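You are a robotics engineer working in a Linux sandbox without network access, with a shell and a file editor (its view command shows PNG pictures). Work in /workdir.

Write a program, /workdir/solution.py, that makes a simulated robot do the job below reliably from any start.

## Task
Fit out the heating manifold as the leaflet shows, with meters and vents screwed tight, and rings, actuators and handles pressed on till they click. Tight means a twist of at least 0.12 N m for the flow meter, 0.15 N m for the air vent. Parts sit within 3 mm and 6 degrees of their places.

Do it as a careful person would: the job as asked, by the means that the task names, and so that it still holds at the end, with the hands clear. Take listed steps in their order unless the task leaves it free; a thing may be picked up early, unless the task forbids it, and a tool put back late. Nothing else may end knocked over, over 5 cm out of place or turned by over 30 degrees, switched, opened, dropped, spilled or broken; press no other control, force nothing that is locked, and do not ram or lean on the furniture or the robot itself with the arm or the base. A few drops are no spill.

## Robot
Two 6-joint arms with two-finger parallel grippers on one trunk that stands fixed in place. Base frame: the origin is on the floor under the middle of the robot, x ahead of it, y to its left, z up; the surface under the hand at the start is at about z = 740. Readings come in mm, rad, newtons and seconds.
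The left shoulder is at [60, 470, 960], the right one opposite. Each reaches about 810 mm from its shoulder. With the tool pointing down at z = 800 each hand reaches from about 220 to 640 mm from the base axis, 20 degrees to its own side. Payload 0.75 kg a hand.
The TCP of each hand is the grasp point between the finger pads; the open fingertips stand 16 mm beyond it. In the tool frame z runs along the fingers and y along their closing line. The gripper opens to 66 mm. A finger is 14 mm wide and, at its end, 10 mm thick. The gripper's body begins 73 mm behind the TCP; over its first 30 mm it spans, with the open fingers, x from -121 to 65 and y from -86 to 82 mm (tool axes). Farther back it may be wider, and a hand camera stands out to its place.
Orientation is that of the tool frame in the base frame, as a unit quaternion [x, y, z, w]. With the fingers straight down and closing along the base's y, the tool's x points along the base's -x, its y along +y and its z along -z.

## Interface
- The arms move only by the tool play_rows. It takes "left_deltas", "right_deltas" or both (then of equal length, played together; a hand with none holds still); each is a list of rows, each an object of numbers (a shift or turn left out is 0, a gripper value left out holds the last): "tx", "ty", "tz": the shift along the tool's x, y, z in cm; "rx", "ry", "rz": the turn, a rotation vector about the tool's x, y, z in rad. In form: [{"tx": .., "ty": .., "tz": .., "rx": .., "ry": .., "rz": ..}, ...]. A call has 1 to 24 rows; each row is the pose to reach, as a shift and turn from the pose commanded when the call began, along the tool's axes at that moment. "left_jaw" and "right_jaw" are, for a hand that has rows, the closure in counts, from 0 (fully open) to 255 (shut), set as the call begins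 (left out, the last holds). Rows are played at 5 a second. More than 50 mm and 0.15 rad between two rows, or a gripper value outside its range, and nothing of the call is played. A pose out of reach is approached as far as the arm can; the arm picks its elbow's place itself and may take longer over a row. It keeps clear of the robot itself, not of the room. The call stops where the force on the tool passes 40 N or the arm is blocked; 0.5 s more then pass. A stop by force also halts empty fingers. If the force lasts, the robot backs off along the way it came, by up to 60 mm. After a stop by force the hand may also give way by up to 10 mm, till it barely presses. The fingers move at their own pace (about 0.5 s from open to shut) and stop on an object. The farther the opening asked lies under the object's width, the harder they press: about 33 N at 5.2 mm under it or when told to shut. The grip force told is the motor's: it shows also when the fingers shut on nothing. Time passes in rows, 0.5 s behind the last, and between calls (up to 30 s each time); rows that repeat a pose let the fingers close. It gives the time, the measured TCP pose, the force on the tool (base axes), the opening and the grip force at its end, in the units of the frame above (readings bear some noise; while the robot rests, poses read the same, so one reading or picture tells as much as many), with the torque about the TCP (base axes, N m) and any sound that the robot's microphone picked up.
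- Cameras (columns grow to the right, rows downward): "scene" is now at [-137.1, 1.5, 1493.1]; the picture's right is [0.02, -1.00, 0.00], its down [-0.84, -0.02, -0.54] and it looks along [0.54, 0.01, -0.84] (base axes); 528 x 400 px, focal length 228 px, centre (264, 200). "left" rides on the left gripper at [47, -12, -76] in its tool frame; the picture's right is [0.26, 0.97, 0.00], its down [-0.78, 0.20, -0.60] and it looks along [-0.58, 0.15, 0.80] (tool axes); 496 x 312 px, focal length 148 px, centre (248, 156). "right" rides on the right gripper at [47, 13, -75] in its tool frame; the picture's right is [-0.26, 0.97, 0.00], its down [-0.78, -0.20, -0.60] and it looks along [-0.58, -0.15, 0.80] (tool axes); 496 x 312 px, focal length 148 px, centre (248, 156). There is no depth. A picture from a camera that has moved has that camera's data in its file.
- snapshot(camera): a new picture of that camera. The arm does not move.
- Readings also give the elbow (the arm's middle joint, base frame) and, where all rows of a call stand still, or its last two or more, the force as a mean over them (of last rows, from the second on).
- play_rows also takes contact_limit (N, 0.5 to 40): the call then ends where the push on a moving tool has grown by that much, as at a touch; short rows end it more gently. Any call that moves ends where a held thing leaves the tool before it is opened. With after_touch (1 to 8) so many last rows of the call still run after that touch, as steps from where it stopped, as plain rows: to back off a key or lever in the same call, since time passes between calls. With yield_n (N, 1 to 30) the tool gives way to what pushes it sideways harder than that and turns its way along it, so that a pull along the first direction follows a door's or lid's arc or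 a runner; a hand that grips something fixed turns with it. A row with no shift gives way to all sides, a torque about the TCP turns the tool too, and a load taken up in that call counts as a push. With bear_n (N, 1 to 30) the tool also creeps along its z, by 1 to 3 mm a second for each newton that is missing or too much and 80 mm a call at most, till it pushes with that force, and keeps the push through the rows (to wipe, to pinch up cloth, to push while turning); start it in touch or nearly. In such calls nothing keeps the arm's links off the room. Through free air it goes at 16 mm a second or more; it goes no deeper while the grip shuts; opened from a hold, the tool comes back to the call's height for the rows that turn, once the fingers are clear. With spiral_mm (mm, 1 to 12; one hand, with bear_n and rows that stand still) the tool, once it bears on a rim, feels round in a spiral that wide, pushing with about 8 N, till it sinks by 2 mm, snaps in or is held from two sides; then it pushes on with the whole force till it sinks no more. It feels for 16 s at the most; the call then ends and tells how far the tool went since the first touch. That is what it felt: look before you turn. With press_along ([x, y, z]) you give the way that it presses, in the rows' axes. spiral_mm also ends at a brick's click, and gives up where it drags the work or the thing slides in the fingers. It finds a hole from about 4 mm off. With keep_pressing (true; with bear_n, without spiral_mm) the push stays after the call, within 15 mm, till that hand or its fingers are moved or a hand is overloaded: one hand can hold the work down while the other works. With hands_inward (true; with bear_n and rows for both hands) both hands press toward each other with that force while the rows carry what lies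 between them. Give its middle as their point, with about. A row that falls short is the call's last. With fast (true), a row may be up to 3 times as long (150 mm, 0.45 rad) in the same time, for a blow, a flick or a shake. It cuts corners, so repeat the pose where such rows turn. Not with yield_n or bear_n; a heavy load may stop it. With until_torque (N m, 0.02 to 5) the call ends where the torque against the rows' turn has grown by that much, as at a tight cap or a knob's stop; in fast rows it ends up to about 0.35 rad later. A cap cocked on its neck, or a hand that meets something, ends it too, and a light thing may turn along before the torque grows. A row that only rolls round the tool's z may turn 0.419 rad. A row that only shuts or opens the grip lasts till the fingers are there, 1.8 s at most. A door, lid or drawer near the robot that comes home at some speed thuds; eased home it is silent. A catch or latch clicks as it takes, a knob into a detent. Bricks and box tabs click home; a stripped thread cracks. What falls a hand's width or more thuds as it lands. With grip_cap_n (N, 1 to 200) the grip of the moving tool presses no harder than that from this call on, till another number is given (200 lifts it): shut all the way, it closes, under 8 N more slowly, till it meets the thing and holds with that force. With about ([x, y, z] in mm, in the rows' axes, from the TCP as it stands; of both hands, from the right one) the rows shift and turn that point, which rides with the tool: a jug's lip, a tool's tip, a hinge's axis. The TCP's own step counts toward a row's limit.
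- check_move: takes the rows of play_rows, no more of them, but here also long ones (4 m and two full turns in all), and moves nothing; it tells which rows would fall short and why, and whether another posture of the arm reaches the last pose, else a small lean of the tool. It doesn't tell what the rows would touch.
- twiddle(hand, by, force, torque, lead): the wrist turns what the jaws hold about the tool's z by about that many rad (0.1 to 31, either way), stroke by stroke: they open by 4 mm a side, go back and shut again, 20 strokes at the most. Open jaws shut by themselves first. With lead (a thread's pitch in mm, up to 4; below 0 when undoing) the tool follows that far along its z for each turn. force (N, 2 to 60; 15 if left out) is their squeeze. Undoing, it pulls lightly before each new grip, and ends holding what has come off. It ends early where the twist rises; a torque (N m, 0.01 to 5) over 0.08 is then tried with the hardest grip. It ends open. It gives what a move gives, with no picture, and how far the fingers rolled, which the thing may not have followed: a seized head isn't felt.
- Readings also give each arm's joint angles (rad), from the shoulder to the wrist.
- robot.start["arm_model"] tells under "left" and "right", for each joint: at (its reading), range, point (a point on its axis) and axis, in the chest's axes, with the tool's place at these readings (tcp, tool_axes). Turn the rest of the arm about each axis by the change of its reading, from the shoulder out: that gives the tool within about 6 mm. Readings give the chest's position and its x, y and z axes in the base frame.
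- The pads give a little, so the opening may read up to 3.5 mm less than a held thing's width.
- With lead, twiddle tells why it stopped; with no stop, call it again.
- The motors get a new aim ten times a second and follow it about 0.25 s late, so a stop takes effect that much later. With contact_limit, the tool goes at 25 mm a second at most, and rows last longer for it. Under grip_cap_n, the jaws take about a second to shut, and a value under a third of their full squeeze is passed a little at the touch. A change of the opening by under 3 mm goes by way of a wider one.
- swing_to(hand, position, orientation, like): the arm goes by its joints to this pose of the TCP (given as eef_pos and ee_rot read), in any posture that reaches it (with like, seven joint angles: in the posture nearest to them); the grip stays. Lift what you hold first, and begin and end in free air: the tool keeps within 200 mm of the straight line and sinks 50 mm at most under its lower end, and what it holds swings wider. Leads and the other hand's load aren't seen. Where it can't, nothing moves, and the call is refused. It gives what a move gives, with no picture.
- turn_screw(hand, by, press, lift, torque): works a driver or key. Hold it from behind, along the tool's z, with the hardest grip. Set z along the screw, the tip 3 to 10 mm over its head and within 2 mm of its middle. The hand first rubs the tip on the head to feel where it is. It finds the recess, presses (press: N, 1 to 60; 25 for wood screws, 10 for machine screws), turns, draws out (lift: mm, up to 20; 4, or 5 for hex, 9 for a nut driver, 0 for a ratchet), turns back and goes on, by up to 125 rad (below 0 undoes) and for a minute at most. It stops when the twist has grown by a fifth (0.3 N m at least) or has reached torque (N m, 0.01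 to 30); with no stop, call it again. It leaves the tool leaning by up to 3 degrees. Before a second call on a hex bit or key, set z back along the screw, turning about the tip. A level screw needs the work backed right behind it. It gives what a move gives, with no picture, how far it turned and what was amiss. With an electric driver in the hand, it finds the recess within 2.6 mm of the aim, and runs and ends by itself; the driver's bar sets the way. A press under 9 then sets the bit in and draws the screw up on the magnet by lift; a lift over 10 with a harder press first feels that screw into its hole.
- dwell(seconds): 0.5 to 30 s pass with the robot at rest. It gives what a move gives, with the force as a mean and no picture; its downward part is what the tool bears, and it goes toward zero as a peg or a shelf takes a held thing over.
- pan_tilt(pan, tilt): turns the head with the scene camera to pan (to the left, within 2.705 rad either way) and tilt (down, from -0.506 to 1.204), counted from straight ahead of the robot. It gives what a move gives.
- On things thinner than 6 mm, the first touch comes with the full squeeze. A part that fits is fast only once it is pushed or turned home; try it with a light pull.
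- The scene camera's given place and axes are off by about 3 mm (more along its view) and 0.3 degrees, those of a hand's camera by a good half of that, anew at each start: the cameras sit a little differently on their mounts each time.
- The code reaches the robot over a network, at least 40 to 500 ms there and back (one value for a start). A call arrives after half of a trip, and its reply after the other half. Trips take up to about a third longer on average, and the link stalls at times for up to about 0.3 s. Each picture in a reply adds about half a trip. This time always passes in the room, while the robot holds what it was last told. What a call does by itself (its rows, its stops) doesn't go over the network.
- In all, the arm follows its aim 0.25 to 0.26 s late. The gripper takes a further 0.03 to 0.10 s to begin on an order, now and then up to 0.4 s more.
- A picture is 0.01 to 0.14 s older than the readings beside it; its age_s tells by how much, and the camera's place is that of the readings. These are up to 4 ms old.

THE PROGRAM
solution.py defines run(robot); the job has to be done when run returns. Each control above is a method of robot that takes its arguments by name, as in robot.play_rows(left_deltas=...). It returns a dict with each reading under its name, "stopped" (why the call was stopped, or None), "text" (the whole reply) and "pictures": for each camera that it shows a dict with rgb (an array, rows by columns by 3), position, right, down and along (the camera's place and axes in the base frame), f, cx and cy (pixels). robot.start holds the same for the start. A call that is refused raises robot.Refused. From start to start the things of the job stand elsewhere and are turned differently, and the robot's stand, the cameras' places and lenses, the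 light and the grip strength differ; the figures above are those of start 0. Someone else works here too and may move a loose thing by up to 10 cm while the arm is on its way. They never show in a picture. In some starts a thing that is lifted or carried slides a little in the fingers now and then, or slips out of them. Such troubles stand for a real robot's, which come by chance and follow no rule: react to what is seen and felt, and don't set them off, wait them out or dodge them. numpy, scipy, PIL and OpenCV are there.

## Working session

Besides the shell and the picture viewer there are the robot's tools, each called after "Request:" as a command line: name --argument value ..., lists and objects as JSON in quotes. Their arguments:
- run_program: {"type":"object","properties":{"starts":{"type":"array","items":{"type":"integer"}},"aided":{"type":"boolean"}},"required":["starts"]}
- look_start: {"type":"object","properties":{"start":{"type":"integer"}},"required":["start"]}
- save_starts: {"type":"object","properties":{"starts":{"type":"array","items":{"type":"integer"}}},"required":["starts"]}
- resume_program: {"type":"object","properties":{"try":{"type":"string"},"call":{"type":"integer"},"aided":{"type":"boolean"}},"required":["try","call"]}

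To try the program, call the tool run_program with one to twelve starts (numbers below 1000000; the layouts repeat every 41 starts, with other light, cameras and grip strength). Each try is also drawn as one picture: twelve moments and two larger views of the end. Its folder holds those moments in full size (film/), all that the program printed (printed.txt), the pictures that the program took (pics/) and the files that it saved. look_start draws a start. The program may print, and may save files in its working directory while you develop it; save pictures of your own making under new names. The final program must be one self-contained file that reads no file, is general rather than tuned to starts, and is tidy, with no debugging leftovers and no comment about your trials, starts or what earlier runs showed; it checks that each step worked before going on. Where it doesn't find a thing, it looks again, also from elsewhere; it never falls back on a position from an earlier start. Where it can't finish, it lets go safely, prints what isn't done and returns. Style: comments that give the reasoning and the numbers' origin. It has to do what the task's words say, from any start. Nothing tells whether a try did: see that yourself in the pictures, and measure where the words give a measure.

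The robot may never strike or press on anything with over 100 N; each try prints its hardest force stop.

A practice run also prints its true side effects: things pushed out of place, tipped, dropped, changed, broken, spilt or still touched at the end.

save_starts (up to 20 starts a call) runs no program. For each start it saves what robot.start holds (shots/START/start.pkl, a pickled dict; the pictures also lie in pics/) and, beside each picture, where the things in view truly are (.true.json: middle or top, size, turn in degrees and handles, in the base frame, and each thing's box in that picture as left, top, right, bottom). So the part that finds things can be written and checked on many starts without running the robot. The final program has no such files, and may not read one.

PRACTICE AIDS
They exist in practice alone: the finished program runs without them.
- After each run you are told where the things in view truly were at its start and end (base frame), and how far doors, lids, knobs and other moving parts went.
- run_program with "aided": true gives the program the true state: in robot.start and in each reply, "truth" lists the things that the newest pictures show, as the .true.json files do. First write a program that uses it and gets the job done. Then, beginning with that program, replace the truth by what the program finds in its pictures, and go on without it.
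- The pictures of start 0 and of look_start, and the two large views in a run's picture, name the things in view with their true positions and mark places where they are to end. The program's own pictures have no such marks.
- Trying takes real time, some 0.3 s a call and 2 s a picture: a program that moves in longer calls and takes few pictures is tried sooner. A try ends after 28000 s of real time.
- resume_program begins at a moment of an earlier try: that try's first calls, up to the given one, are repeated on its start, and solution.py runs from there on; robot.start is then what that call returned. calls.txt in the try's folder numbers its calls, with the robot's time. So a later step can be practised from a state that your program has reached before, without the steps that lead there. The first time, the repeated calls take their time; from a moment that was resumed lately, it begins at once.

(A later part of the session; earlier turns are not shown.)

View /workdir/v/a.png

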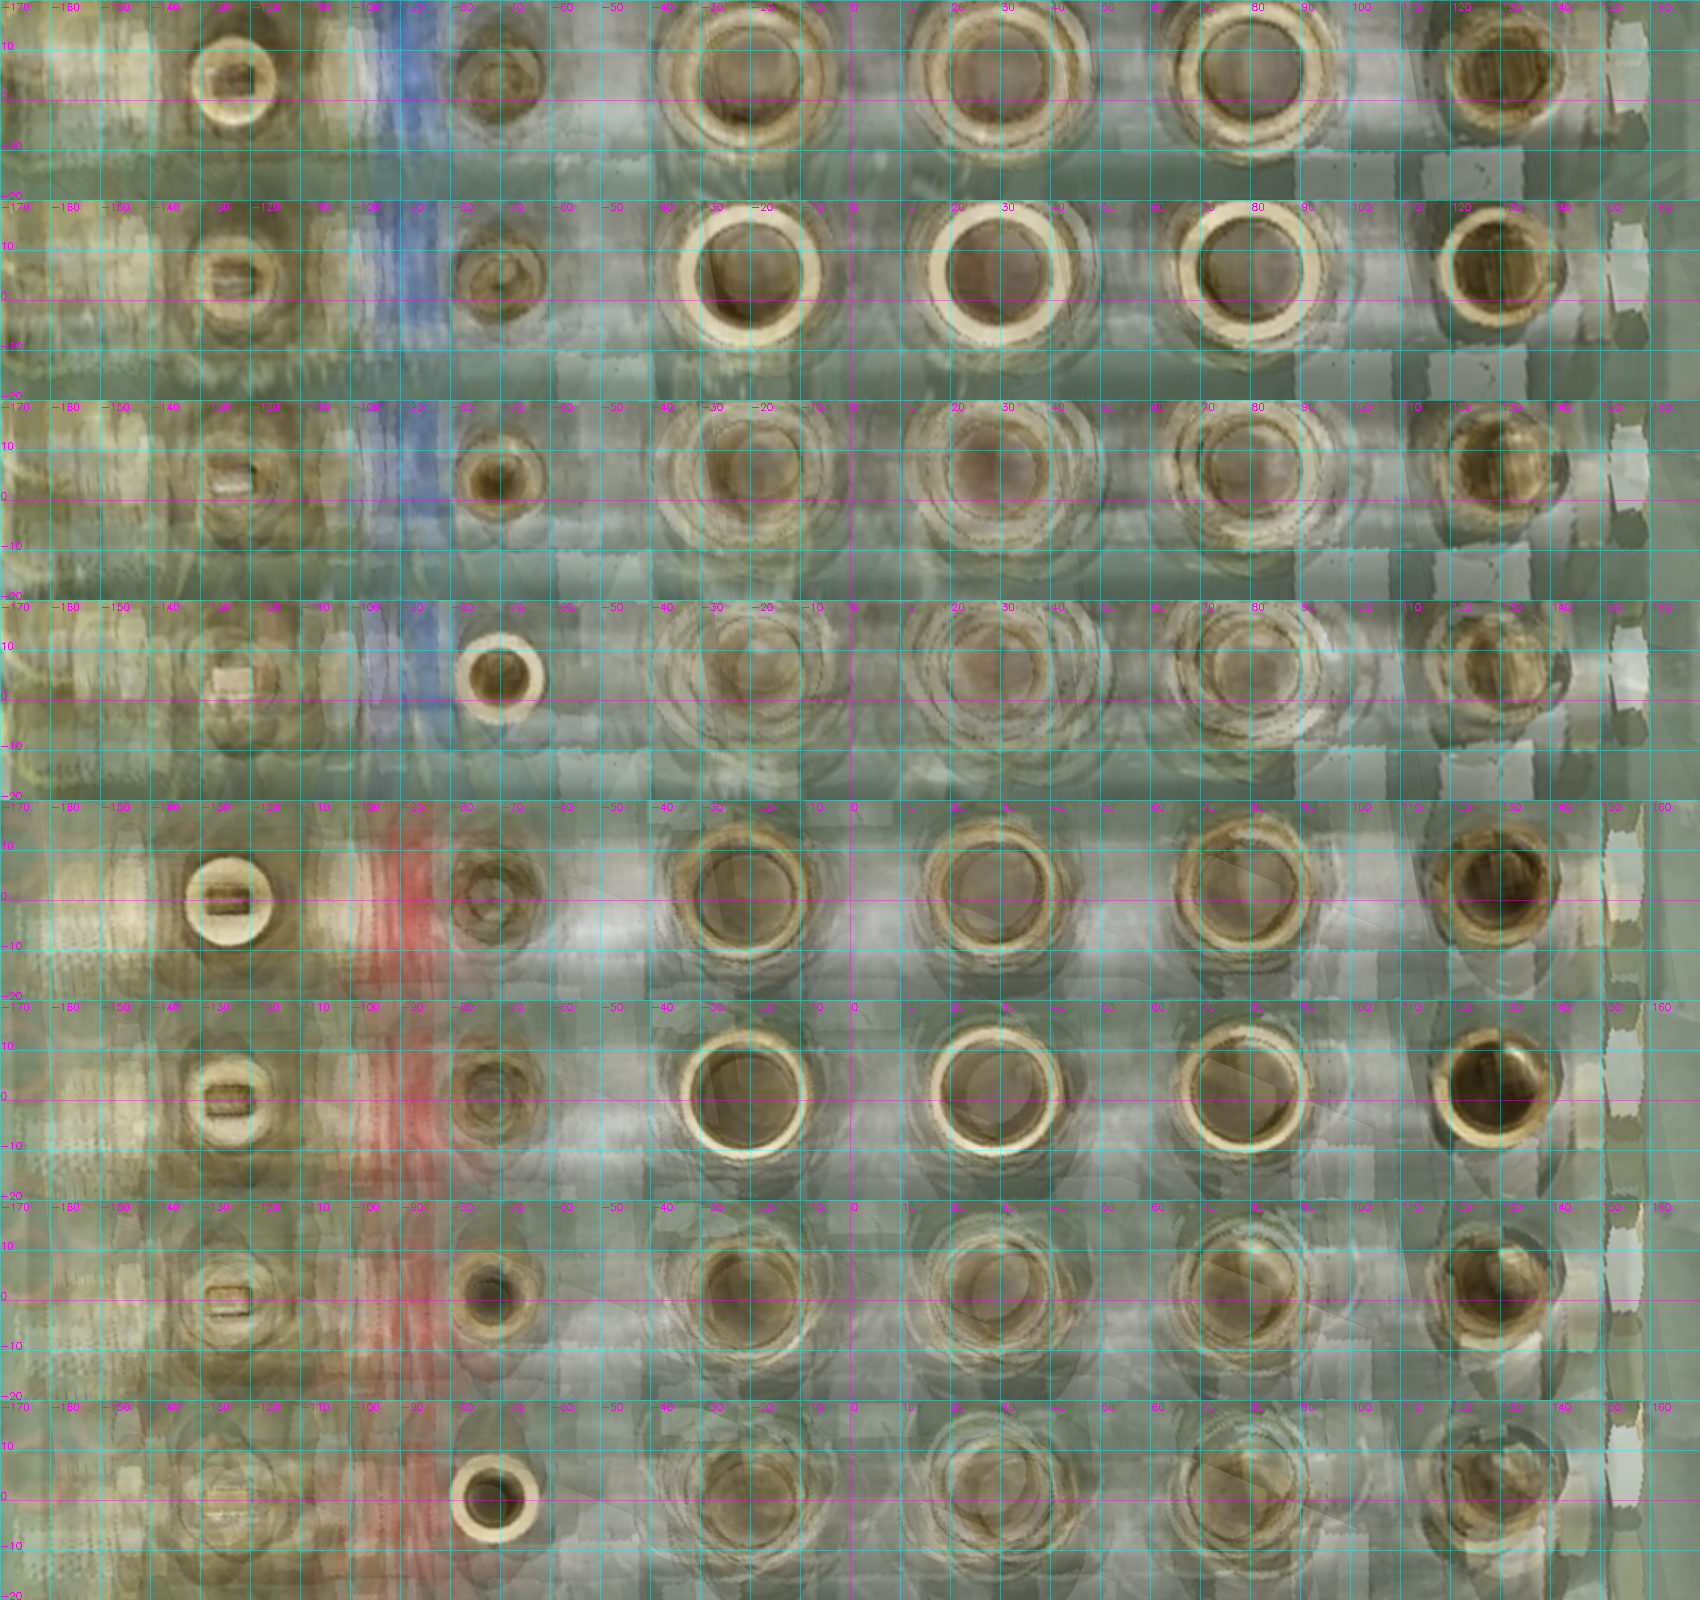

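```bash
cd /workdir; ls; wc -l src/*.py dev.py vis.py; cat src/a_base.py src/b_arm.py
```

```text
F0.pkl
__pycache__
dev.py
mont.py
old
pics
runs
shots
solution.py
src
start0
stats.py
t4.py
t5.py
t6.py
v
vis.py
  108 src/a_base.py
  237 src/b_arm.py
   98 src/c_calib.py
   47 dev.py
   38 vis.py
  528 total
import base64
import zlib

import cv2
import numpy as np
from scipy.optimize import least_squares
from scipy.spatial.transform import Rotation

# Lengths are in mm, angles in rad, forces in N, all in the base frame.
TABLE_Z = 740.0
EX, EY, EZ = np.eye(3)
DEG = np.pi / 180


class Trouble(Exception):
    """A step did not work out; whoever catches this looks again and tries anew."""


def note(*words):
    """Reports progress."""
    print(*words)


# ---------------------------------------------------------------- geometry

def unit(v):
    v = np.asarray(v, float)
    return v / np.maximum(np.linalg.norm(v, axis=-1, keepdims=True), 1e-12)


def norm(v):
    return np.linalg.norm(v, axis=-1)


def turn(rotvec):
    """Rotation matrices from rotation vectors."""
    return Rotation.from_rotvec(rotvec).as_matrix()


def rotvec(matrix):
    return Rotation.from_matrix(matrix).as_rotvec()


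def angle(a, b):
    """The angle between two directions."""
    return np.arctan2(norm(np.cross(a, b)), np.sum(np.multiply(a, b), -1))


def swing(a, b):
    """The least rotation that takes direction a to direction b."""
    axis = np.cross(a, b)
    return turn(unit(axis if norm(axis) > 1e-9 else square_to(a)) * angle(a, b))


def square_to(a):
    """Some direction at right angles to a."""
    return unit(np.cross(a, EX if abs(a[0]) < 0.7 else EY))


def heading(azimuth):
    return np.stack([np.cos(azimuth), np.sin(azimuth), np.zeros_like(azimuth)], -1)


def pose(position=0.0, rotation=np.eye(3)):
    """4 x 4 poses from positions and rotation matrices; either may be a stack."""
    position, rotation = np.asarray(position, float), np.asarray(rotation)
    t = np.zeros(np.broadcast_shapes(position.shape[:-1], rotation.shape[:-2]) + (4, 4))
    t[..., :3, :3], t[..., :3, 3], t[..., 3, 3] = rotation, position, 1
    return t


def inverse(t):
    back = np.swapaxes(t[..., :3, :3], -1, -2)
    return pose(-(back @ t[..., :3, 3:])[..., 0], back)


def apply(t, points):
    return np.asarray(points) @ np.swapaxes(t[..., :3, :3], -1, -2) + t[..., None, :3, 3]


def shifted(t, shift):
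    return pose(t[..., :3, 3] + shift, t[..., :3, :3])


def tool_pose(position, along, closing):
    """The pose of a tool whose fingers point along one direction and close along the other."""
    z, y = np.broadcast_arrays(unit(along), closing)
    x = unit(np.cross(y, z))
    return pose(position, np.stack([x, np.cross(z, x), z], -1))


def pointing_down(position, yaw=0.0, lean=(0.0, 0.0)):
    """Fingers down, the hand's camera looking toward yaw; lean tips the fingers toward x and y."""
    t = tool_pose(position, -EZ, heading(yaw + np.pi / 2))
    return pose(position, turn([lean[1], -lean[0], 0]) @ t[:3, :3])


def between(a, b, fractions):
    """Poses on the straight way from pose a to pose b."""
    s = np.asarray(fractions, float)[:, None]
    return pose(a[:3, 3] + s * (b[:3, 3] - a[:3, 3]),
                a[:3, :3] @ turn(s * rotvec(a[:3, :3].T @ b[:3, :3])))


def apart(a, b):
    """Distance and angle between poses."""
    trace = np.sum(a[..., :3, :3] * b[..., :3, :3], (-1, -2))
    return norm(a[..., :3, 3] - b[..., :3, 3]), np.arccos(np.clip((trace - 1) / 2, -1, 1))
from a_base import *  # DEV

# ---------------------------------------------------------------- the arms

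# Link lengths, read off robot.start["arm_model"].
UPPER_ARM = np.array([60.0, 0.0, 300.0])
FOREARM = 300.0
WRIST_TO_TCP = 199.7
MOVING_JOINTS = [0, 1, 3, 4, 5, 6]     # the third of the seven readings is always 0
JOINT_LOW = np.array([-2.9, -1.7, 0.30, -2.9, -1.75, -2.95])
JOINT_HIGH = np.array([2.9, 1.19, 3.0, 2.9, 2.15, 2.95])

# Measured with free moves all over the table: a joint ends SAG rad per N m of gravity torque past
# its command, and STICTION rad short of it in the direction in which it last moved.
SAG = np.array([0.0, 3.2, 2.5, 15.0, 12.0, 0.0]) * 1e-3
STICTION = np.array([3.3, 12.0, 8.0, 3.0, 2.0, 6.0]) * 1e-3

FULL_OPENING = 66.0

# Spread of an arm's unknowns from start to start: joint zeros (rad), tilt of its foot (rad),
# shift of its foot (mm), shift (mm) and turn (rad) of its camera on the mount.
CALIBRATION_SPREAD = np.array([0.02] * 3 + [0.035] * 3 + [0.01] * 2 + [1.5] * 3 + [1.5] * 3 + [0.004] * 3)


def spin(axis, angles):
    """Rotation matrices about the y axis (1) or the z axis (2)."""
    c, s = np.cos(angles), np.sin(angles)
    i, j = (2, 0) if axis == 1 else (0, 1)
    r = np.zeros(np.shape(angles) + (3, 3))
    r[..., axis, axis], r[..., i, i], r[..., j, j], r[..., j, i], r[..., i, j] = 1, c, c, s, -s
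    return r


class Kinematics:
    """One arm's geometry: as the robot reckons it ("nominal") and as it truly is."""

    def __init__(self, side, shoulder, mount):
        self.sign = 1.0 if side == "right" else -1.0     # the left arm's roll joints are mirrored
        self.shoulder = np.asarray(shoulder, float)
        self.mount = mount                               # the camera's given pose in the tool frame
        self.calibrate(np.zeros(len(CALIBRATION_SPREAD)))

    def calibrate(self, unknowns):
        self.unknowns = unknowns
        self.zeros = unknowns[:6]
        tilt = turn([*unknowns[6:8], 0])
        self.foot = pose(self.shoulder + unknowns[8:11] - tilt @ self.shoulder, tilt)
        self.true_mount = pose(self.mount[:3, 3] + unknowns[11:14], turn(unknowns[14:17]) @ self.mount[:3, :3])

    def links(self, q):
        """Nominal elbow, wrist and tool pose."""
        q = np.asarray(q)
        upper = spin(2, self.sign * q[..., 0]) @ spin(1, q[..., 1])
        elbow = self.shoulder + upper @ UPPER_ARM
        fore = upper @ spin(1, q[..., 2])
        wrist = elbow + FOREARM * fore[..., 2]
        tool = fore @ spin(2, self.sign * q[..., 3]) @ spin(1, q[..., 4]) @ spin(2, self.sign * q[..., 5])
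        return elbow, wrist, pose(wrist + WRIST_TO_TCP * tool[..., 2], tool)

    def nominal(self, q):
        return self.links(q)[2]

    def nominal_joints(self, t):
        """Joint angles (elbow up, wrist bent down) for nominal poses; NaN out of reach."""
        w = t[..., :3, 3] - WRIST_TO_TCP * t[..., :3, 2] - self.shoulder
        upper, crook = norm(UPPER_ARM), np.arctan2(UPPER_ARM[0], UPPER_ARM[2])
        cosine = (np.sum(w * w, -1) - upper ** 2 - FOREARM ** 2) / (2 * upper * FOREARM)
        bend = np.arccos(np.where(np.abs(cosine) <= 1, cosine, np.nan))
        waist = np.arctan2(w[..., 1], w[..., 0])
        shoulder = (np.arctan2(norm(w[..., :2]), w[..., 2]) - crook
                    - np.arctan2(FOREARM * np.sin(bend), upper + FOREARM * np.cos(bend)))
        m = np.swapaxes(spin(2, waist) @ spin(1, shoulder + bend + crook), -1, -2) @ t[..., :3, :3]
        return np.stack([self.sign * waist, shoulder, bend + crook,
                         self.sign * np.arctan2(m[..., 1, 2], m[..., 0, 2]),
                         np.arccos(np.clip(m[..., 2, 2], -1, 1)),
                         self.sign * np.arctan2(m[..., 2, 1], -m[..., 2, 0])], -1)

    def true(self, q):
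        """Where the tool truly is at these readings."""
        return self.foot @ self.nominal(q + self.zeros)

    def joints(self, t):
        """The readings at which the tool truly has these poses."""
        return self.nominal_joints(inverse(self.foot) @ t) - self.zeros

    def reaches(self, t):
        """Whether poses lie in the joints' ranges, away from the wrist's straight (singular) posture."""
        q = self.joints(t)
        return np.all((q >= JOINT_LOW) & (q <= JOINT_HIGH), -1) & (q[..., 4] > 0.25)

    def camera(self, q):
        """Where the hand's camera truly is at these readings."""
        return self.true(q) @ self.true_mount

    def sharpen(self, q, t):
        """Joint readings are coarse (1.5 mrad); the nominal pose t read with them refines them."""
        change = (self.nominal_joints(t) - self.nominal_joints(self.nominal(q)) + np.pi) % (2 * np.pi) - np.pi
        return q + change if np.all(np.abs(change) < 0.1) else q

    def sag(self, q):
        """How far gravity pulls the joints past their commands (link masses of about 0.8, 0.5, 0.9 kg)."""
        elbow, wrist, tool = self.links(q)
        hand = wrist + 80 * tool[..., :3, 2]
        upper, fore = self.shoulder + 0.7 * (elbow - self.shoulder), elbow + 0.43 * (wrist - elbow)
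        pitch = heading(self.sign * np.asarray(q)[..., 0] + np.pi / 2)
        roll = unit(wrist - elbow)

        def torque(axis, pivot, *masses):
            return sum(np.sum(np.cross(at - pivot, -9.81e-3 * kg * EZ) * axis, -1) for kg, at in masses)

        shoulder = torque(pitch, self.shoulder, (0.8, upper), (0.5, fore), (0.9, hand))
        return SAG * np.stack([0 * shoulder, shoulder, torque(pitch, elbow, (0.5, fore), (0.9, hand)),
                               torque(self.sign * roll, wrist, (0.9, hand)),
                               torque(unit(np.cross(roll, tool[..., :3, 2])), wrist, (0.9, hand)), 0 * shoulder], -1)


def given_camera(picture):
    axes = np.array([picture["right"], picture["down"], picture["along"]]).T
    return pose(picture["position"], Rotation.from_matrix(axes).as_matrix())


def given_tool(reply, side):
    return pose(reply[side + "_eef_pos"], Rotation.from_quat(reply[side + "_ee_rot"]).as_matrix())


class View:
    """A hand camera's picture with the readings that place it."""

    def __init__(self, arm, picture):
        self.arm, self.opening = arm, arm.opening
        self.rgb = np.asarray(picture["rgb"])
        self.f = picture["f"]
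        self.centre = np.array([picture["cx"], picture["cy"]]) - 0.5     # pixel centres lie at whole numbers
        self.q = arm.sharpen(arm.q, given_camera(picture) @ inverse(arm.mount))
        self.place()

    def place(self):
        self.camera = self.arm.camera(self.q)
        self.tool = self.arm.true(self.q)
        self.eye = self.camera[:3, 3]

    def project(self, points):
        """Pixels and depths of points."""
        local = (np.asarray(points) - self.eye) @ self.camera[:3, :3]
        depth = local[..., 2]
        return local[..., :2] / np.maximum(depth, 1e-3)[..., None] * self.f + self.centre, depth

    def rays(self, pixels):
        xy = (np.asarray(pixels) - self.centre) / self.f
        return unit(np.concatenate([xy, np.ones_like(xy[..., :1])], -1) @ self.camera[:3, :3].T)


class Arm(Kinematics):
    """Moves one arm to true poses, making up for its sag and friction."""

    def __init__(self, robot, side):
        chest = np.array(robot.start["chest position"]).round()
        super().__init__(side, chest + robot.start["arm_model"][side]["point"][1],
                         inverse(given_tool(robot.start, side)) @ given_camera(robot.start["pictures"][side]))
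        self.robot, self.side = robot, side
        self.jaw = 0
        self.read(robot.start)
        self.forget_command()

    def read(self, reply):
        self.reply = reply
        self.opening = reply[self.side + "_width"]
        self.squeeze = reply[self.side + "_finger_force"]
        self.force = np.array(reply[self.side + "_ft_force"])
        self.moment = np.array(reply[self.side + "_moment"])
        self.q = self.sharpen(np.array(reply[self.side + "_joint angles"])[MOVING_JOINTS], given_tool(reply, self.side))
        return reply

    @property
    def tool(self):
        return self.true(self.q)

    def forget_command(self):
        """After a stop the command is unknown; take the one that would hold the arm where it is."""
        self.command = self.q - self.sag(self.q)
        self.command_known = False

    def look(self):
        return View(self, self.robot.snapshot(camera=self.side)["pictures"][self.side])

    def swing(self, q):
        """Goes by the joints, in free air. This is the only absolute order, so it also fixes the command."""
        command = q - self.sag(q) + STICTION * np.tanh((q - self.q) / 0.01)
        t = self.nominal(command)
        self.read(self.robot.swing_to(hand=self.side, position=t[:3, 3].tolist(),
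                                      orientation=Rotation.from_matrix(t[:3, :3]).as_quat().tolist(),
                                      like=np.insert(command, 2, 0).tolist()))
        self.command, self.command_known = command, True
        if self.reply["stopped"]:
            self.forget_command()
            raise Trouble("a swing was stopped: %s" % self.reply["stopped"])

    def rows(self, commands, **options):
        """Plays joint commands as one call."""
        steps = inverse(self.nominal(self.command)) @ self.nominal(commands)
        rows = [dict(zip(("tx", "ty", "tz", "rx", "ry", "rz"), (*(t[:3, 3] / 10).tolist(), *rotvec(t[:3, :3]).tolist())))
                for t in steps]
        self.read(self.robot.play_rows(**{self.side + "_deltas": rows, self.side + "_jaw": self.jaw}, **options))
        self.command = commands[-1]
        if self.reply["stopped"] or "bear_n" in options:
            self.forget_command()
        return self.reply

    def follow(self, path, **options):
        """Takes the joints through a path of readings; returns why it was stopped, or None."""
        path = np.asarray(path)
        lead = STICTION * np.tanh(np.diff(np.vstack([self.q, path]), axis=0) / 0.001)
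        commands = path - self.sag(path) + lead
        # 20 rows of 0.13 rad keep a call's whole turn under half a turn.
        for first in range(0, len(commands), 20):
            if self.rows(commands[first:first + 20], **options)["stopped"]:
                return self.reply["stopped"]
        return None

    def line(self, goal, step=25.0):
        """Joint readings on the straight way to a pose, at most step mm and 0.1 rad apart."""
        distance, rotation = apart(self.tool, goal)
        count = max(1, int(np.ceil(max(distance / step, rotation / 0.1))))
        return self.joints(between(self.tool, goal, np.arange(1, count + 1) / count))

    def move(self, goal, step=25.0, **options):
        path = self.line(goal, step)
        if np.isnan(path).any():
            raise Trouble("a pose is out of reach")
        return self.follow(path, **options)

    def stay(self, count=1, **options):
        return self.rows(np.tile(self.command, (count, 1)), **options)

    def grip(self, opening, **options):
        self.jaw = int(round(np.clip(255 * (1 - opening / FULL_OPENING), 0, 255)))
        self.stay(**options)
```

```bash
cd /workdir; cat src/c_calib.py dev.py vis.py; cat solution.py; cat t5.py t6.py
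```

```text
from b_arm import *  # DEV

# ---------------------------------------------------------------- calibration on the table's cloth
#
# The readings are off by some mm and degrees, anew at each start. The cloth is flat and mottled, so
# two pictures of the same spot tell how far their cameras are off against each other. Some thousand
# such pairs fix each arm's joint zeros, foot and camera mount.

PLAN_CORNER = np.array([880.0, 700.0])     # far left corner of the plan view
PLAN_SHAPE = (440, 940)
PLAN_STEP = 1.5                            # mm a pixel
PATCH = 14                                 # half a patch's side, in plan pixels


def cloth_mask(rgb):
    """Pixels of the cloth, which stays green under any of the room's colour casts."""
    r, g, b = cv2.split(cv2.GaussianBlur(rgb.astype(np.float32), (0, 0), 0.8) + 1)
    green = (g > 1.08 * r) & (g < 2.4 * r) & (g > 0.95 * b) & (g < 1.8 * b) & (g > 30) & (g < 250)
    return cv2.erode(green.astype(np.uint8), np.ones((5, 5))).astype(np.float32)


def plan_points(cells):
    """Table points at (row, column) cells of the plan view."""
    xy = PLAN_CORNER - PLAN_STEP * np.asarray(cells)
    return np.concatenate([xy, np.full_like(xy[..., :1], TABLE_Z)], -1)


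def cloth_plan(view):
    """The cloth's mottle as seen from straight above, and where the picture shows it."""
    points = plan_points(np.moveaxis(np.indices(PLAN_SHAPE), 0, -1))
    mask = cloth_mask(view.rgb)
    light = np.log(view.rgb.sum(2, dtype=np.float32) + 3)
    plan = cv2.remap(np.dstack([light * mask, mask]), view.project(points)[0].astype(np.float32), None, cv2.INTER_CUBIC)
    # The mottle is 2 to 7 mm in size; shadows are coarser, the camera's grain is finer.
    fine, coarse = (cv2.GaussianBlur(plan, (0, 0), mm / PLAN_STEP) for mm in (2, 7))
    mottle = fine[..., 0] / np.maximum(fine[..., 1], 1e-3) - coarse[..., 0] / np.maximum(coarse[..., 1], 1e-3)
    seen = (plan[..., 1] > 0.95) & (norm(points[..., :2] - view.eye[:2]) < 1.6 * (view.eye[2] - TABLE_Z))
    return np.clip(mottle, -0.04, 0.04) * seen, cv2.blur(seen.astype(np.float32), (2 * PATCH + 1,) * 2)


def cloth_matches(views, search):
    """Rows of (view, other view, pixel, other pixel) that show the same spot of cloth."""
    plans = [cloth_plan(view) for view in views]
    reach, found = PATCH + search, []
    for i, (mottle, cover) in enumerate(plans):
        for r, c in np.argwhere(cover[reach:-reach:20, reach:-reach:20] > 0.8) * 20 + reach:
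            patch = mottle[r - PATCH:r + PATCH + 1, c - PATCH:c + PATCH + 1]
            others = [j % len(views) for j in range(i + 1, i + len(views)) if plans[j % len(views)][1][r, c] > 0.6]
            for j in others[::len(others) // 5 + 1]:
                score = cv2.matchTemplate(plans[j][0][r - reach:r + reach + 1, c - reach:c + reach + 1],
                                          patch, cv2.TM_CCORR_NORMED)
                _, best, _, (u, v) = cv2.minMaxLoc(score)
                if best > 0.55 and 0 < min(u, v) and max(u, v) < 2 * search:
                    cell = [r - search + v + peak_offset(score[v - 1:v + 2, u]),
                            c - search + u + peak_offset(score[v, u - 1:u + 2])]
                    found.append([i, j, *views[i].project(plan_points([r, c]))[0],
                                  *views[j].project(plan_points(cell))[0]])
    return np.array(found).reshape(-1, 6)


def peak_offset(three):
    """Where a parabola through three samples has its top."""
    return (three[2] - three[0]) / max(2 * (2 * three[1] - three[0] - three[2]), 1e-6)


def calibrate(arms, views):
    """Fits the arms' unknowns to the pictures; returns the number of agreeing pairs and their median miss."""
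    size = len(CALIBRATION_SPREAD)
    q = np.array([v.q for v in views])
    owner = np.array([arms.index(v.arm) for v in views])
    x = np.concatenate([arm.unknowns / CALIBRATION_SPREAD for arm in arms])
    for search, scales in ((32, (8.0, 2.0)), (8, (1.0,)), (4, (0.7,))):
        matches = cloth_matches(views, search)
        if len(matches) < 200:
            return 0, np.inf
        matches = matches[::len(matches) // 4000 + 1]
        index = matches[:, :2].astype(int)
        xy = (matches[:, 2:].reshape(-1, 2, 2) - views[0].centre) / np.array([v.f for v in views])[index][..., None]
        rays = np.concatenate([xy, np.ones_like(xy[..., :1])], -1)[..., None]

        def misses(x):
            cameras = np.empty((len(views), 4, 4))
            for k, arm in enumerate(arms):
                arm.calibrate(x[k * size:(k + 1) * size] * CALIBRATION_SPREAD)
                cameras[owner == k] = arm.camera(q[owner == k])
            eye, ray = cameras[index, :3, 3], (cameras[index, :3, :3] @ rays)[..., 0]
            spot = eye[..., :2] + ray[..., :2] * (TABLE_Z - eye[..., 2:]) / ray[..., 2:]
            return spot[:, 0] - spot[:, 1]

        for scale in np.repeat(scales, 3):
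            # Reweighting sheds false matches. Pairs share their pictures' errors, so they count for
            # about a tenth of what their number would say.
            weight = 0.3 / scale / np.sqrt(1 + (norm(misses(x)) / scale) ** 2)[:, None] ** 2
            x = least_squares(lambda x: np.concatenate([(misses(x) * weight).ravel(), x]), x, max_nfev=2).x
        miss = norm(misses(x))
        for view in views:
            view.place()
    return int(np.sum(miss < 2)), float(np.median(miss))
import sys; sys.path.insert(0,'/workdir/src')
import pickle,time,os
from c_calib import *
np.set_printoptions(linewidth=220,suppress=True,precision=2)
def log(*a):
    with open('log.txt','a') as f: print(*a,file=f)
class Rec:
    """logs calls"""
    def __init__(s,robot): s._r=robot; s.start=robot.start; s.Refused=robot.Refused; s.n=0; s.truth=robot.start.get('truth'); s.last=robot.start
    def __getattr__(s,k):
        f=getattr(s._r,k)
        def g(**kw):
            r=f(**kw); s.n+=1
            if 'truth' in r: s.truth=r['truth']
            if 'clock' in r: s.last=r
            return r
        return g
def park(arm):
    arm.swing(arm.joints(pointing_down([330,-500*arm.sign,1060])))
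def survey_poses(arm,n,seed=0,z=(940,1000)):
    rng=np.random.default_rng(seed); out=[]
    while len(out)<n:
        p=np.array([rng.uniform(300,600),rng.uniform(-450,100) if arm.sign>0 else rng.uniform(-50,400),rng.uniform(*z)])
        az=np.arctan2(p[1]-arm.shoulder[1],p[0]-60); t=rng.uniform(0,.45); a=rng.uniform(0,2*np.pi)
        T=pointing_down(p,az+rng.uniform(-2.3,2.3),(t*np.cos(a),t*np.sin(a)))
        if arm.reaches(T): out.append(T)
    q=arm.joints(np.array(out)); return q[np.argsort(q[:,5])]
def startup(robot,n=16,dwell=True):
    arms=[Arm(robot,'left'),Arm(robot,'right')]; V=[]
    park(arms[1])
    for a in arms:
        for q in survey_poses(a,n):
            a.swing(q)
            if dwell: a.read(robot.dwell(seconds=0.5))
            V.append(a.look())
        park(a)
    t=time.time(); log('calib',calibrate(arms,V),time.time()-t,[a.unknowns/CALIBRATION_SPREAD for a in arms])
    return arms,V
def vdict(v,**k): return dict(rgb=v.rgb,camera=v.camera,tool=v.tool,f=v.f,side=v.arm.side,opening=v.opening,q=v.q,**k)
class PV(View):
    def __init__(s,d): s.__dict__.update(d); s.eye=s.camera[:3,3]; s.centre=np.array([247.5,155.5])
def save_cal(arms,name='cal.pkl'): pickle.dump([(a.shoulder,a.mount,a.unknowns) for a in arms],open(name,'wb'))
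def load_cal(robot,name):
    arms=[]
    for side,(sh,m,u) in zip(('left','right'),pickle.load(open(name,'rb'))):
        a=Arm.__new__(Arm); Kinematics.__init__(a,side,sh,m); a.calibrate(u); a.robot,a.side,a.jaw=robot,side,0; a.read(robot.start); a.forget_command(); arms.append(a)
    return arms
from dev import *
from PIL import Image, ImageDraw
def virtual(v,c,half=45,size=300,up=EZ):
    """a picture resampled about point c, upright, half mm to each side"""
    d=c-v.eye; r=norm(d); z=d/r; x=np.cross(z,up); x=unit(x) if norm(x)>.05 else unit(np.cross(z,EX)); y=np.cross(z,x)
    w=PV(dict(camera=pose(v.eye,np.array([x,y,z]).T),f=size/2/half*r)); w.centre=np.array([size/2-.5]*2)
    uv=np.moveaxis(np.indices((size,size)),0,-1)[...,::-1]
    px,dep=v.project(v.eye+w.rays(uv)*100)
    w.rgb=cv2.remap(v.rgb,px.astype('f'),None,cv2.INTER_CUBIC); return w
def grid(ims,cols,out):
    h,w=ims[0].shape[:2]; ims=list(ims)+[np.zeros_like(ims[0])]*(-len(ims)%cols)
    Image.fromarray(np.vstack([np.hstack(ims[i:i+cols]) for i in range(0,len(ims),cols)])).save(out)
def visible(v,pts,margin=8):
    px,d=v.project(pts); px=px.round().astype(int)
    if (d<20).any() or (px<margin).any() or (px[:,0]>495-margin).any() or (px[:,1]>311-margin).any(): return False
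    m=getattr(v,'dark',None)
    if m is None:
        m=cv2.morphologyEx((v.rgb.max(2)<50).astype('u1'),cv2.MORPH_OPEN,np.ones((11,11))); m=v.dark=cv2.dilate(m,np.ones((15,15)))
    return not m[px[:,1],px[:,0]].any()
def best_views(V,pts,n,side=0.5):
    c=pts.mean(0); W=[v for v in V if visible(v,pts)]
    sc=[norm(v.eye-c)*(v.project(c)[1]/norm(v.eye-c))**1.5*(1+side*abs(unit(v.eye-c)[2])*2) for v in W]
    return [W[i] for i in np.argsort(sc)[:n]]
def plane(v,o,ex,ey,xr,yr,ppm,step=10,lines=True,gamma=1.0):
    """picture rectified on the plane o + a ex + b ey; b grows upward"""
    a=np.arange(xr[0],xr[1],1/ppm); b=np.arange(yr[1],yr[0],-1/ppm)
    P=o+a[None,:,None]*ex+b[:,None,None]*ey
    im=cv2.remap(v.rgb,v.project(P)[0].astype('f'),None,cv2.INTER_CUBIC); im=(255*(im/255.)**gamma).astype('u1'); ov=im.copy()
    for k in range(-1000,1000,step):
        u=int(round((k-xr[0])*ppm)); w=int(round((yr[1]-k)*ppm))
        if 0<=u<im.shape[1]:
            if lines: cv2.line(ov,(u,0),(u,im.shape[0]),(0,255,255) if k else (255,0,255),1)
        if 0<=w<im.shape[0]:
            if lines: cv2.line(ov,(0,w),(im.shape[1],w),(0,255,255) if k else (255,0,255),1)
    im=cv2.addWeighted(im,.6,ov,.4,0)
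    for k in range(-1000,1000,step*(1 if step*ppm>30 else 2)):
        cv2.putText(im,str(k),(int((k-xr[0])*ppm)+1,10),0,.33,(255,0,255),1); cv2.putText(im,str(k),(0,int((yr[1]-k)*ppm)-1),0,.33,(255,0,255),1)
    return im
import sys; sys.path.insert(0,'/workdir')
from dev import *
def run(robot):
    t0=time.time(); robot=Rec(robot); truth=list(robot.truth)
    robot.pan_tilt(pan=2.5,tilt=0.0); robot.snapshot(camera='scene')
    arms,V=startup(robot); L,R=arms; save_cal(arms); log('t',time.time()-t0,robot.n)
    out=[vdict(v,tag='survey') for v in V]
    def shot(a,T,tag):
        if not a.reaches(T): return False
        if apart(a.tool,T)[0]>60 or apart(a.tool,T)[1]>.7:
            up=shifted(a.tool,EZ*max(0,960-a.tool[2,3]))
            if a.reaches(up): a.move(up)
            up=shifted(T,EZ*max(0,960-T[2,3]))
            if not a.reaches(up): return False
            a.swing(a.joints(up))
        a.move(T); a.read(robot.dwell(seconds=.5)); v=a.look(); out.append(vdict(v,tag=tag,truth=robot.truth))
        log(tag,apart(v.tool,T)[1]*1000,v.tool[:3,3]-T[:3,3]); return True
    L.look()
    for x in (400,450,520,570):
        for y in (-200,-260,-330,-400,-470):
            for yaw in (0,2.0) if x in(400,520) else (-1.2,3.0):
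                shot(R,pointing_down([x,y,900],yaw),'man')
    for x,y,z in ((355,-200,850),(350,-270,850),(350,-350,850),(350,-450,850)): shot(R,pointing_down([x,y,z],0,(.7,0)),'man')
    for x,y in ((350,-160),(423,-175),(541,-151),(385,-25),(309,-33),(325,45),(537,-48)):
        for yaw in (-.8,.8,2.4): shot(R,pointing_down([x,y,865],yaw,(.15,.15)),'part')
    R.move(shifted(R.tool,EZ*80)); park(R)
    log([t['name'] for t in robot.truth]); R.look()
    for x,y in ((345,200),(364,105),(438,90),(499,139),(403,259),(501,274),(296,119)):
        for yaw in (-2.4,-.8,.8): shot(L,pointing_down([x,y,865],yaw),'part')
    L.move(shifted(L.tool,EZ*80)); park(L)
    # the right gripper, seen by the left camera
    T=tool_pose([300,120,990],[.5,-.8,-.25],[.85,.53,0])
    r=robot.swing_to(hand='left',position=T[:3,3].tolist(),orientation=Rotation.from_matrix(T[:3,:3]).as_quat().tolist()); L.read(r)
    for k,yaw in enumerate(np.arange(-2,3.7,np.pi/8)):
        R.swing(R.joints(pointing_down([400,-50,900],yaw))); r=robot.dwell(seconds=.5); R.read(r); L.read(r)
        out.append(vdict(L.look(),tag='grip',other=R.tool,yaw=yaw))
    for o in (50,40,30,20,10,0):
        R.grip(o); R.stay(); out.append(vdict(R.look(),tag='jaw')); log(o,R.opening)
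    pickle.dump(out,open('views.pkl','wb')); log('t',time.time()-t0,robot.n,robot.last['clock'])
from vis import *
V=[PV(d) for d in pickle.load(open('runs/007_start0/views.pkl','rb'))]
M=[v for v in V if v.tag=='man']
def med(o,ex,ey,xr,yr,ppm,W):
    a=np.arange(xr[0],xr[1],1/ppm); b=np.arange(yr[1],yr[0],-1/ppm)
    P=o+a[None,:,None]*ex+b[:,None,None]*ey; acc=0; ws=1e-6
    for v in W:
        visible(v,v.eye[None]+v.camera[:3,2]*100); px,d=v.project(P); px=px.astype('f')
        w=cv2.remap((1-v.dark).astype('f'),px,None,cv2.INTER_LINEAR)*(d>10)*(100/norm(P-v.eye))**4
        acc=acc+cv2.remap(v.rgb,px,None,cv2.INTER_CUBIC)*w[...,None]; ws=ws+w
    return (acc/ws[...,None]).astype('u1')
class Flat:
    def __init__(s,im,o,ex,ey,xr,yr,ppm): s.rgb=im; s.a=(o,ex,ey,xr,yr,ppm)
    def project(s,P):
        o,ex,ey,xr,yr,ppm=s.a; return np.stack([((P-o)@ex-xr[0])*ppm,(yr[1]-(P-o)@ey)*ppm],-1),0
def mplane(o,ex,ey,xr,yr,ppm,W,**k): return plane(Flat(med(o,ex,ey,xr,yr,ppm,W),o,ex,ey,xr,yr,ppm),o,ex,ey,xr,yr,ppm,**k)
if __name__=='__main__':
  ims=[]
  for x,zs in ((402,(830,834,838,842)),(502,(850,854,858,862))):
    for z in zs: ims.append(mplane(np.array([x,-360,z]),-EY,EX,(-170,170),(-20,20),5,M))
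  grid(ims,1,'v/a.png')
from t5 import *
from scipy.optimize import minimize
from scipy.ndimage import map_coordinates
for v in M: visible(v,v.eye[None]+v.camera[:3,2]*100); v.g=cv2.GaussianBlur(np.log(v.rgb.astype('f').sum(2)+40),(0,0),.5)
A=np.linspace(0,2*np.pi,48,endpoint=False)
def score(c,rs,ax=(EX,EY)):
    s=0;n=0; d=np.cos(A)[:,None]*ax[0]+np.sin(A)[:,None]*ax[1]
    for v in W:
        for r,sg in rs:
            a=v.project(c+d*(r-.5))[0]; b=v.project(c+d*(r+.5))[0]
            e=sg*(map_coordinates(v.g,a.T[::-1],order=1)-map_coordinates(v.g,b.T[::-1],order=1))
            s+=np.sqrt(np.abs(e)+.01).mean(); n+=1
    return s/n
out={}
for bar,(x,dz) in enumerate(((406,0),(502,20))):
    for nme,s,z,ro,ri in (('stem',-124,830,8.7,0),('well',-71,842,8.7,6),('p0',-21,834,14.3-bar,11),('p1',29,834,14.3-bar,11),('p2',79,834,14.3-bar,11),('vent',129,834,12,9)):
        c=np.array([x+s*.011,-360-s+(bar-.5),z+dz]); W=[v for v in M if visible(v,c+np.array([[12,0,0],[-12,0,0],[0,12,0],[0,-12,0]])) and norm(v.eye-c)<190]
        r=minimize(lambda p:-score(c+p[:3],[(ro+p[3],1)]+([(ri+p[4],-1)] if ri else [])),np.zeros(5),method='Nelder-Mead',options=dict(initial_simplex=np.vstack([np.zeros(5),np.eye(5)*.6]),xatol=.02))
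        out[bar,nme]=c+r.x[:3]; print(bar,nme,len(W),c+r.x[:3],ro+r.x[3],ri+r.x[4],-r.fun)
u=unit((out[0,'p2']-out[0,'well']+out[1,'p2']-out[1,'well'])*[1,1,0]); o=(out[0,'p1']+out[1,'p1'])/2; o[2]=740
F=pose(o,np.array([u,np.cross(EZ,u),EZ]).T); print(F); pickle.dump(F,open('F0.pkl','wb'))
for k,c in out.items(): print(k,apply(inverse(F),c[None])[0])
low=[v for v in M if v.eye[2]<945 and v.eye[0]<330]
ims=[plane(v,o-48*F[:3,1],u,EZ,(u0,u0+200),(20,130),4.3) for v,u0 in ((low[0],-210),(low[1],-210),(low[2],-110),(low[3],-50))]
ims+=[plane(v,o+48*F[:3,1],u,EZ,(u0,u0+200),(40,150),4.3) for v,u0 in ((low[0],-210),(low[3],-50))]
grid(ims,2,'v/a.png')
```

View /workdir/start0/pics/000_scene.png

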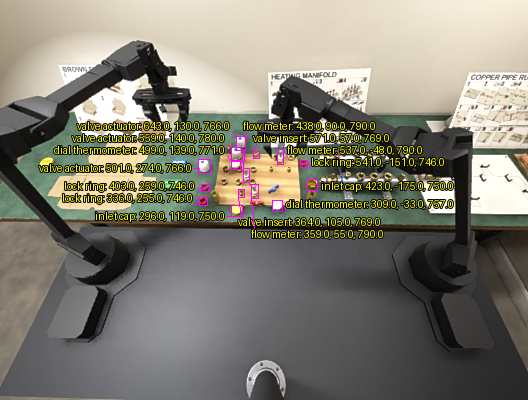

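```bash
cd /workdir; sed -i 's/ims=\[plane(v,o-48\*F\[:3,1\],u,EZ,(u0,u0+200),(20,130),4.3) for v,u0 in .*/ims=[plane(v,o-48*F[:3,1],u,EZ,(u0,u0+200),(20,130),4.3) for v,u0 in ((low[0],-220),(low[1],-210),(low[2],-110),(low[2],-50))]/; s/((low\[0\],-210),(low\[3\],-50))/((low[0],-220),(low[2],-50))/' t6.py; python t6.py | tail -3; cat shots/0/pics/*scene*.true.json | head -c 3000; ls shots/0 shots/0/pics
```

```text
(1, 'p1') [ -0.12  48.01 113.85]
(1, 'p2') [ 50.13  46.89 115.23]
(1, 'vent') [ 99.52  48.1  113.44]
{"time_s": 0.0, "things": [{"name": "valve insert", "centre": [364.0, 105.0, 769.0], "size": [23.0, 23.0, 31.0], "yaw": 51.0, "tilt": 0, "foot_top_z": [754.0, 785.0], "box": [238, 189, 244, 197]}, {"name": "valve insert", "centre": [621.0, 183.0, 755.0], "size": [23.0, 23.0, 31.0], "yaw": -154.0, "tilt": 0, "foot_top_z": [740.0, 771.0]}, {"name": "valve insert", "centre": [571.0, 57.0, 769.0], "size": [23.0, 23.0, 31.0], "yaw": -51.0, "tilt": 0, "foot_top_z": [754.0, 785.0], "box": [253, 151, 259, 158]}, {"name": "dial thermometer", "centre": [499.0, 139.0, 771.0], "size": [38.0, 38.0, 34.0], "yaw": 95.0, "tilt": 0, "foot_top_z": [754.0, 788.0], "box": [231, 160, 240, 169]}, {"name": "inlet cap", "centre": [296.0, 119.0, 750.0], "size": [38.0, 38.0, 20.0], "yaw": 94.0, "tilt": 0, "foot_top_z": [740.0, 760.0], "box": [231, 205, 242, 216]}, {"name": "dial thermometer", "centre": [309.0, -33.0, 757.0], "size": [38.0, 38.0, 34.0], "yaw": 104.0, "tilt": 0, "foot_top_z": [740.0, 774.0], "box": [272, 200, 282, 211]}, {"name": "inlet cap", "centre": [423.0, -175.0, 750.0], "size": [38.0, 38.0, 20.0], "yaw": 18.0, "tilt": 180, "foot_top_z": [740.0, 760.0], "box": [307, 179, 317, 190]}, {"name": "flow meter", "centre": [359.0, 55.0, 790.0], "size": [27.0, 23.0, 72.0],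 "yaw": 101.0, "tilt": 0, "foot_top_z": [754.0, 826.0], "box": [251, 184, 258, 198]}, {"name": "lock ring", "centre": [403.0, 259.0, 746.0], "size": [29.0, 29.0, 13.0], "yaw": -105.0, "tilt": 0, "foot_top_z": [740.0, 753.0], "box": [201, 184, 209, 191]}, {"name": "valve actuator", "centre": [559.0, 140.0, 780.0], "size": [39.0, 39.0, 52.0], "yaw": 136.0, "tilt": 0, "foot_top_z": [754.0, 807.0], "box": [231, 147, 242, 161]}, {"name": "flow meter", "centre": [438.0, 90.0, 790.0], "size": [27.0, 23.0, 72.0], "yaw": 116.0, "tilt": 0, "foot_top_z": [754.0, 826.0], "box": [243, 168, 249, 182]}, {"name": "lock ring", "centre": [336.0, 255.0, 746.0], "size": [29.0, 29.0, 13.0], "yaw": -111.0, "tilt": 0, "foot_top_z": [740.0, 753.0], "box": [199, 197, 207, 205]}, {"name": "valve actuator", "centre": [501.0, 274.0, 766.0], "size": [39.0, 39.0, 52.0], "yaw": 127.0, "tilt": 0, "foot_top_z": [740.0, 793.0], "box": [198, 159, 210, 173]}, {"name": "flow meter", "centre": [537.0, -48.0, 790.0], "size": [27.0, 23.0, 72.0], "yaw": -70.0, "tilt": 0, "foot_top_z": [754.0, 826.0], "box": [277, 149, 283, 164]}, {"name": "lock ring", "centre": [541.0, -151.0, 746.0], "size": [29.0, 29.0, 13.0], "yaw": 156.0, "tilt": 0, "foot_top_z": [740.0, 753.0], "box": [300, 160, 307, 167]}, {"name": "valve actuator", "centre": [643.0, 130.0, 766.0], "size": [39.0, 39.0, 52.0], "yaw": -13.0, "tilt": 0, "foot_top_z": [740.0, 793.0], "box": [236, 136, 245, 150]}]}shots/0:
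pics
start.pkl

shots/0/pics:
000_left.json
000_left.png
000_left.true.json
000_right.json
000_right.png
000_right.true.json
000_scene.json
000_scene.png
000_scene.true.json
```

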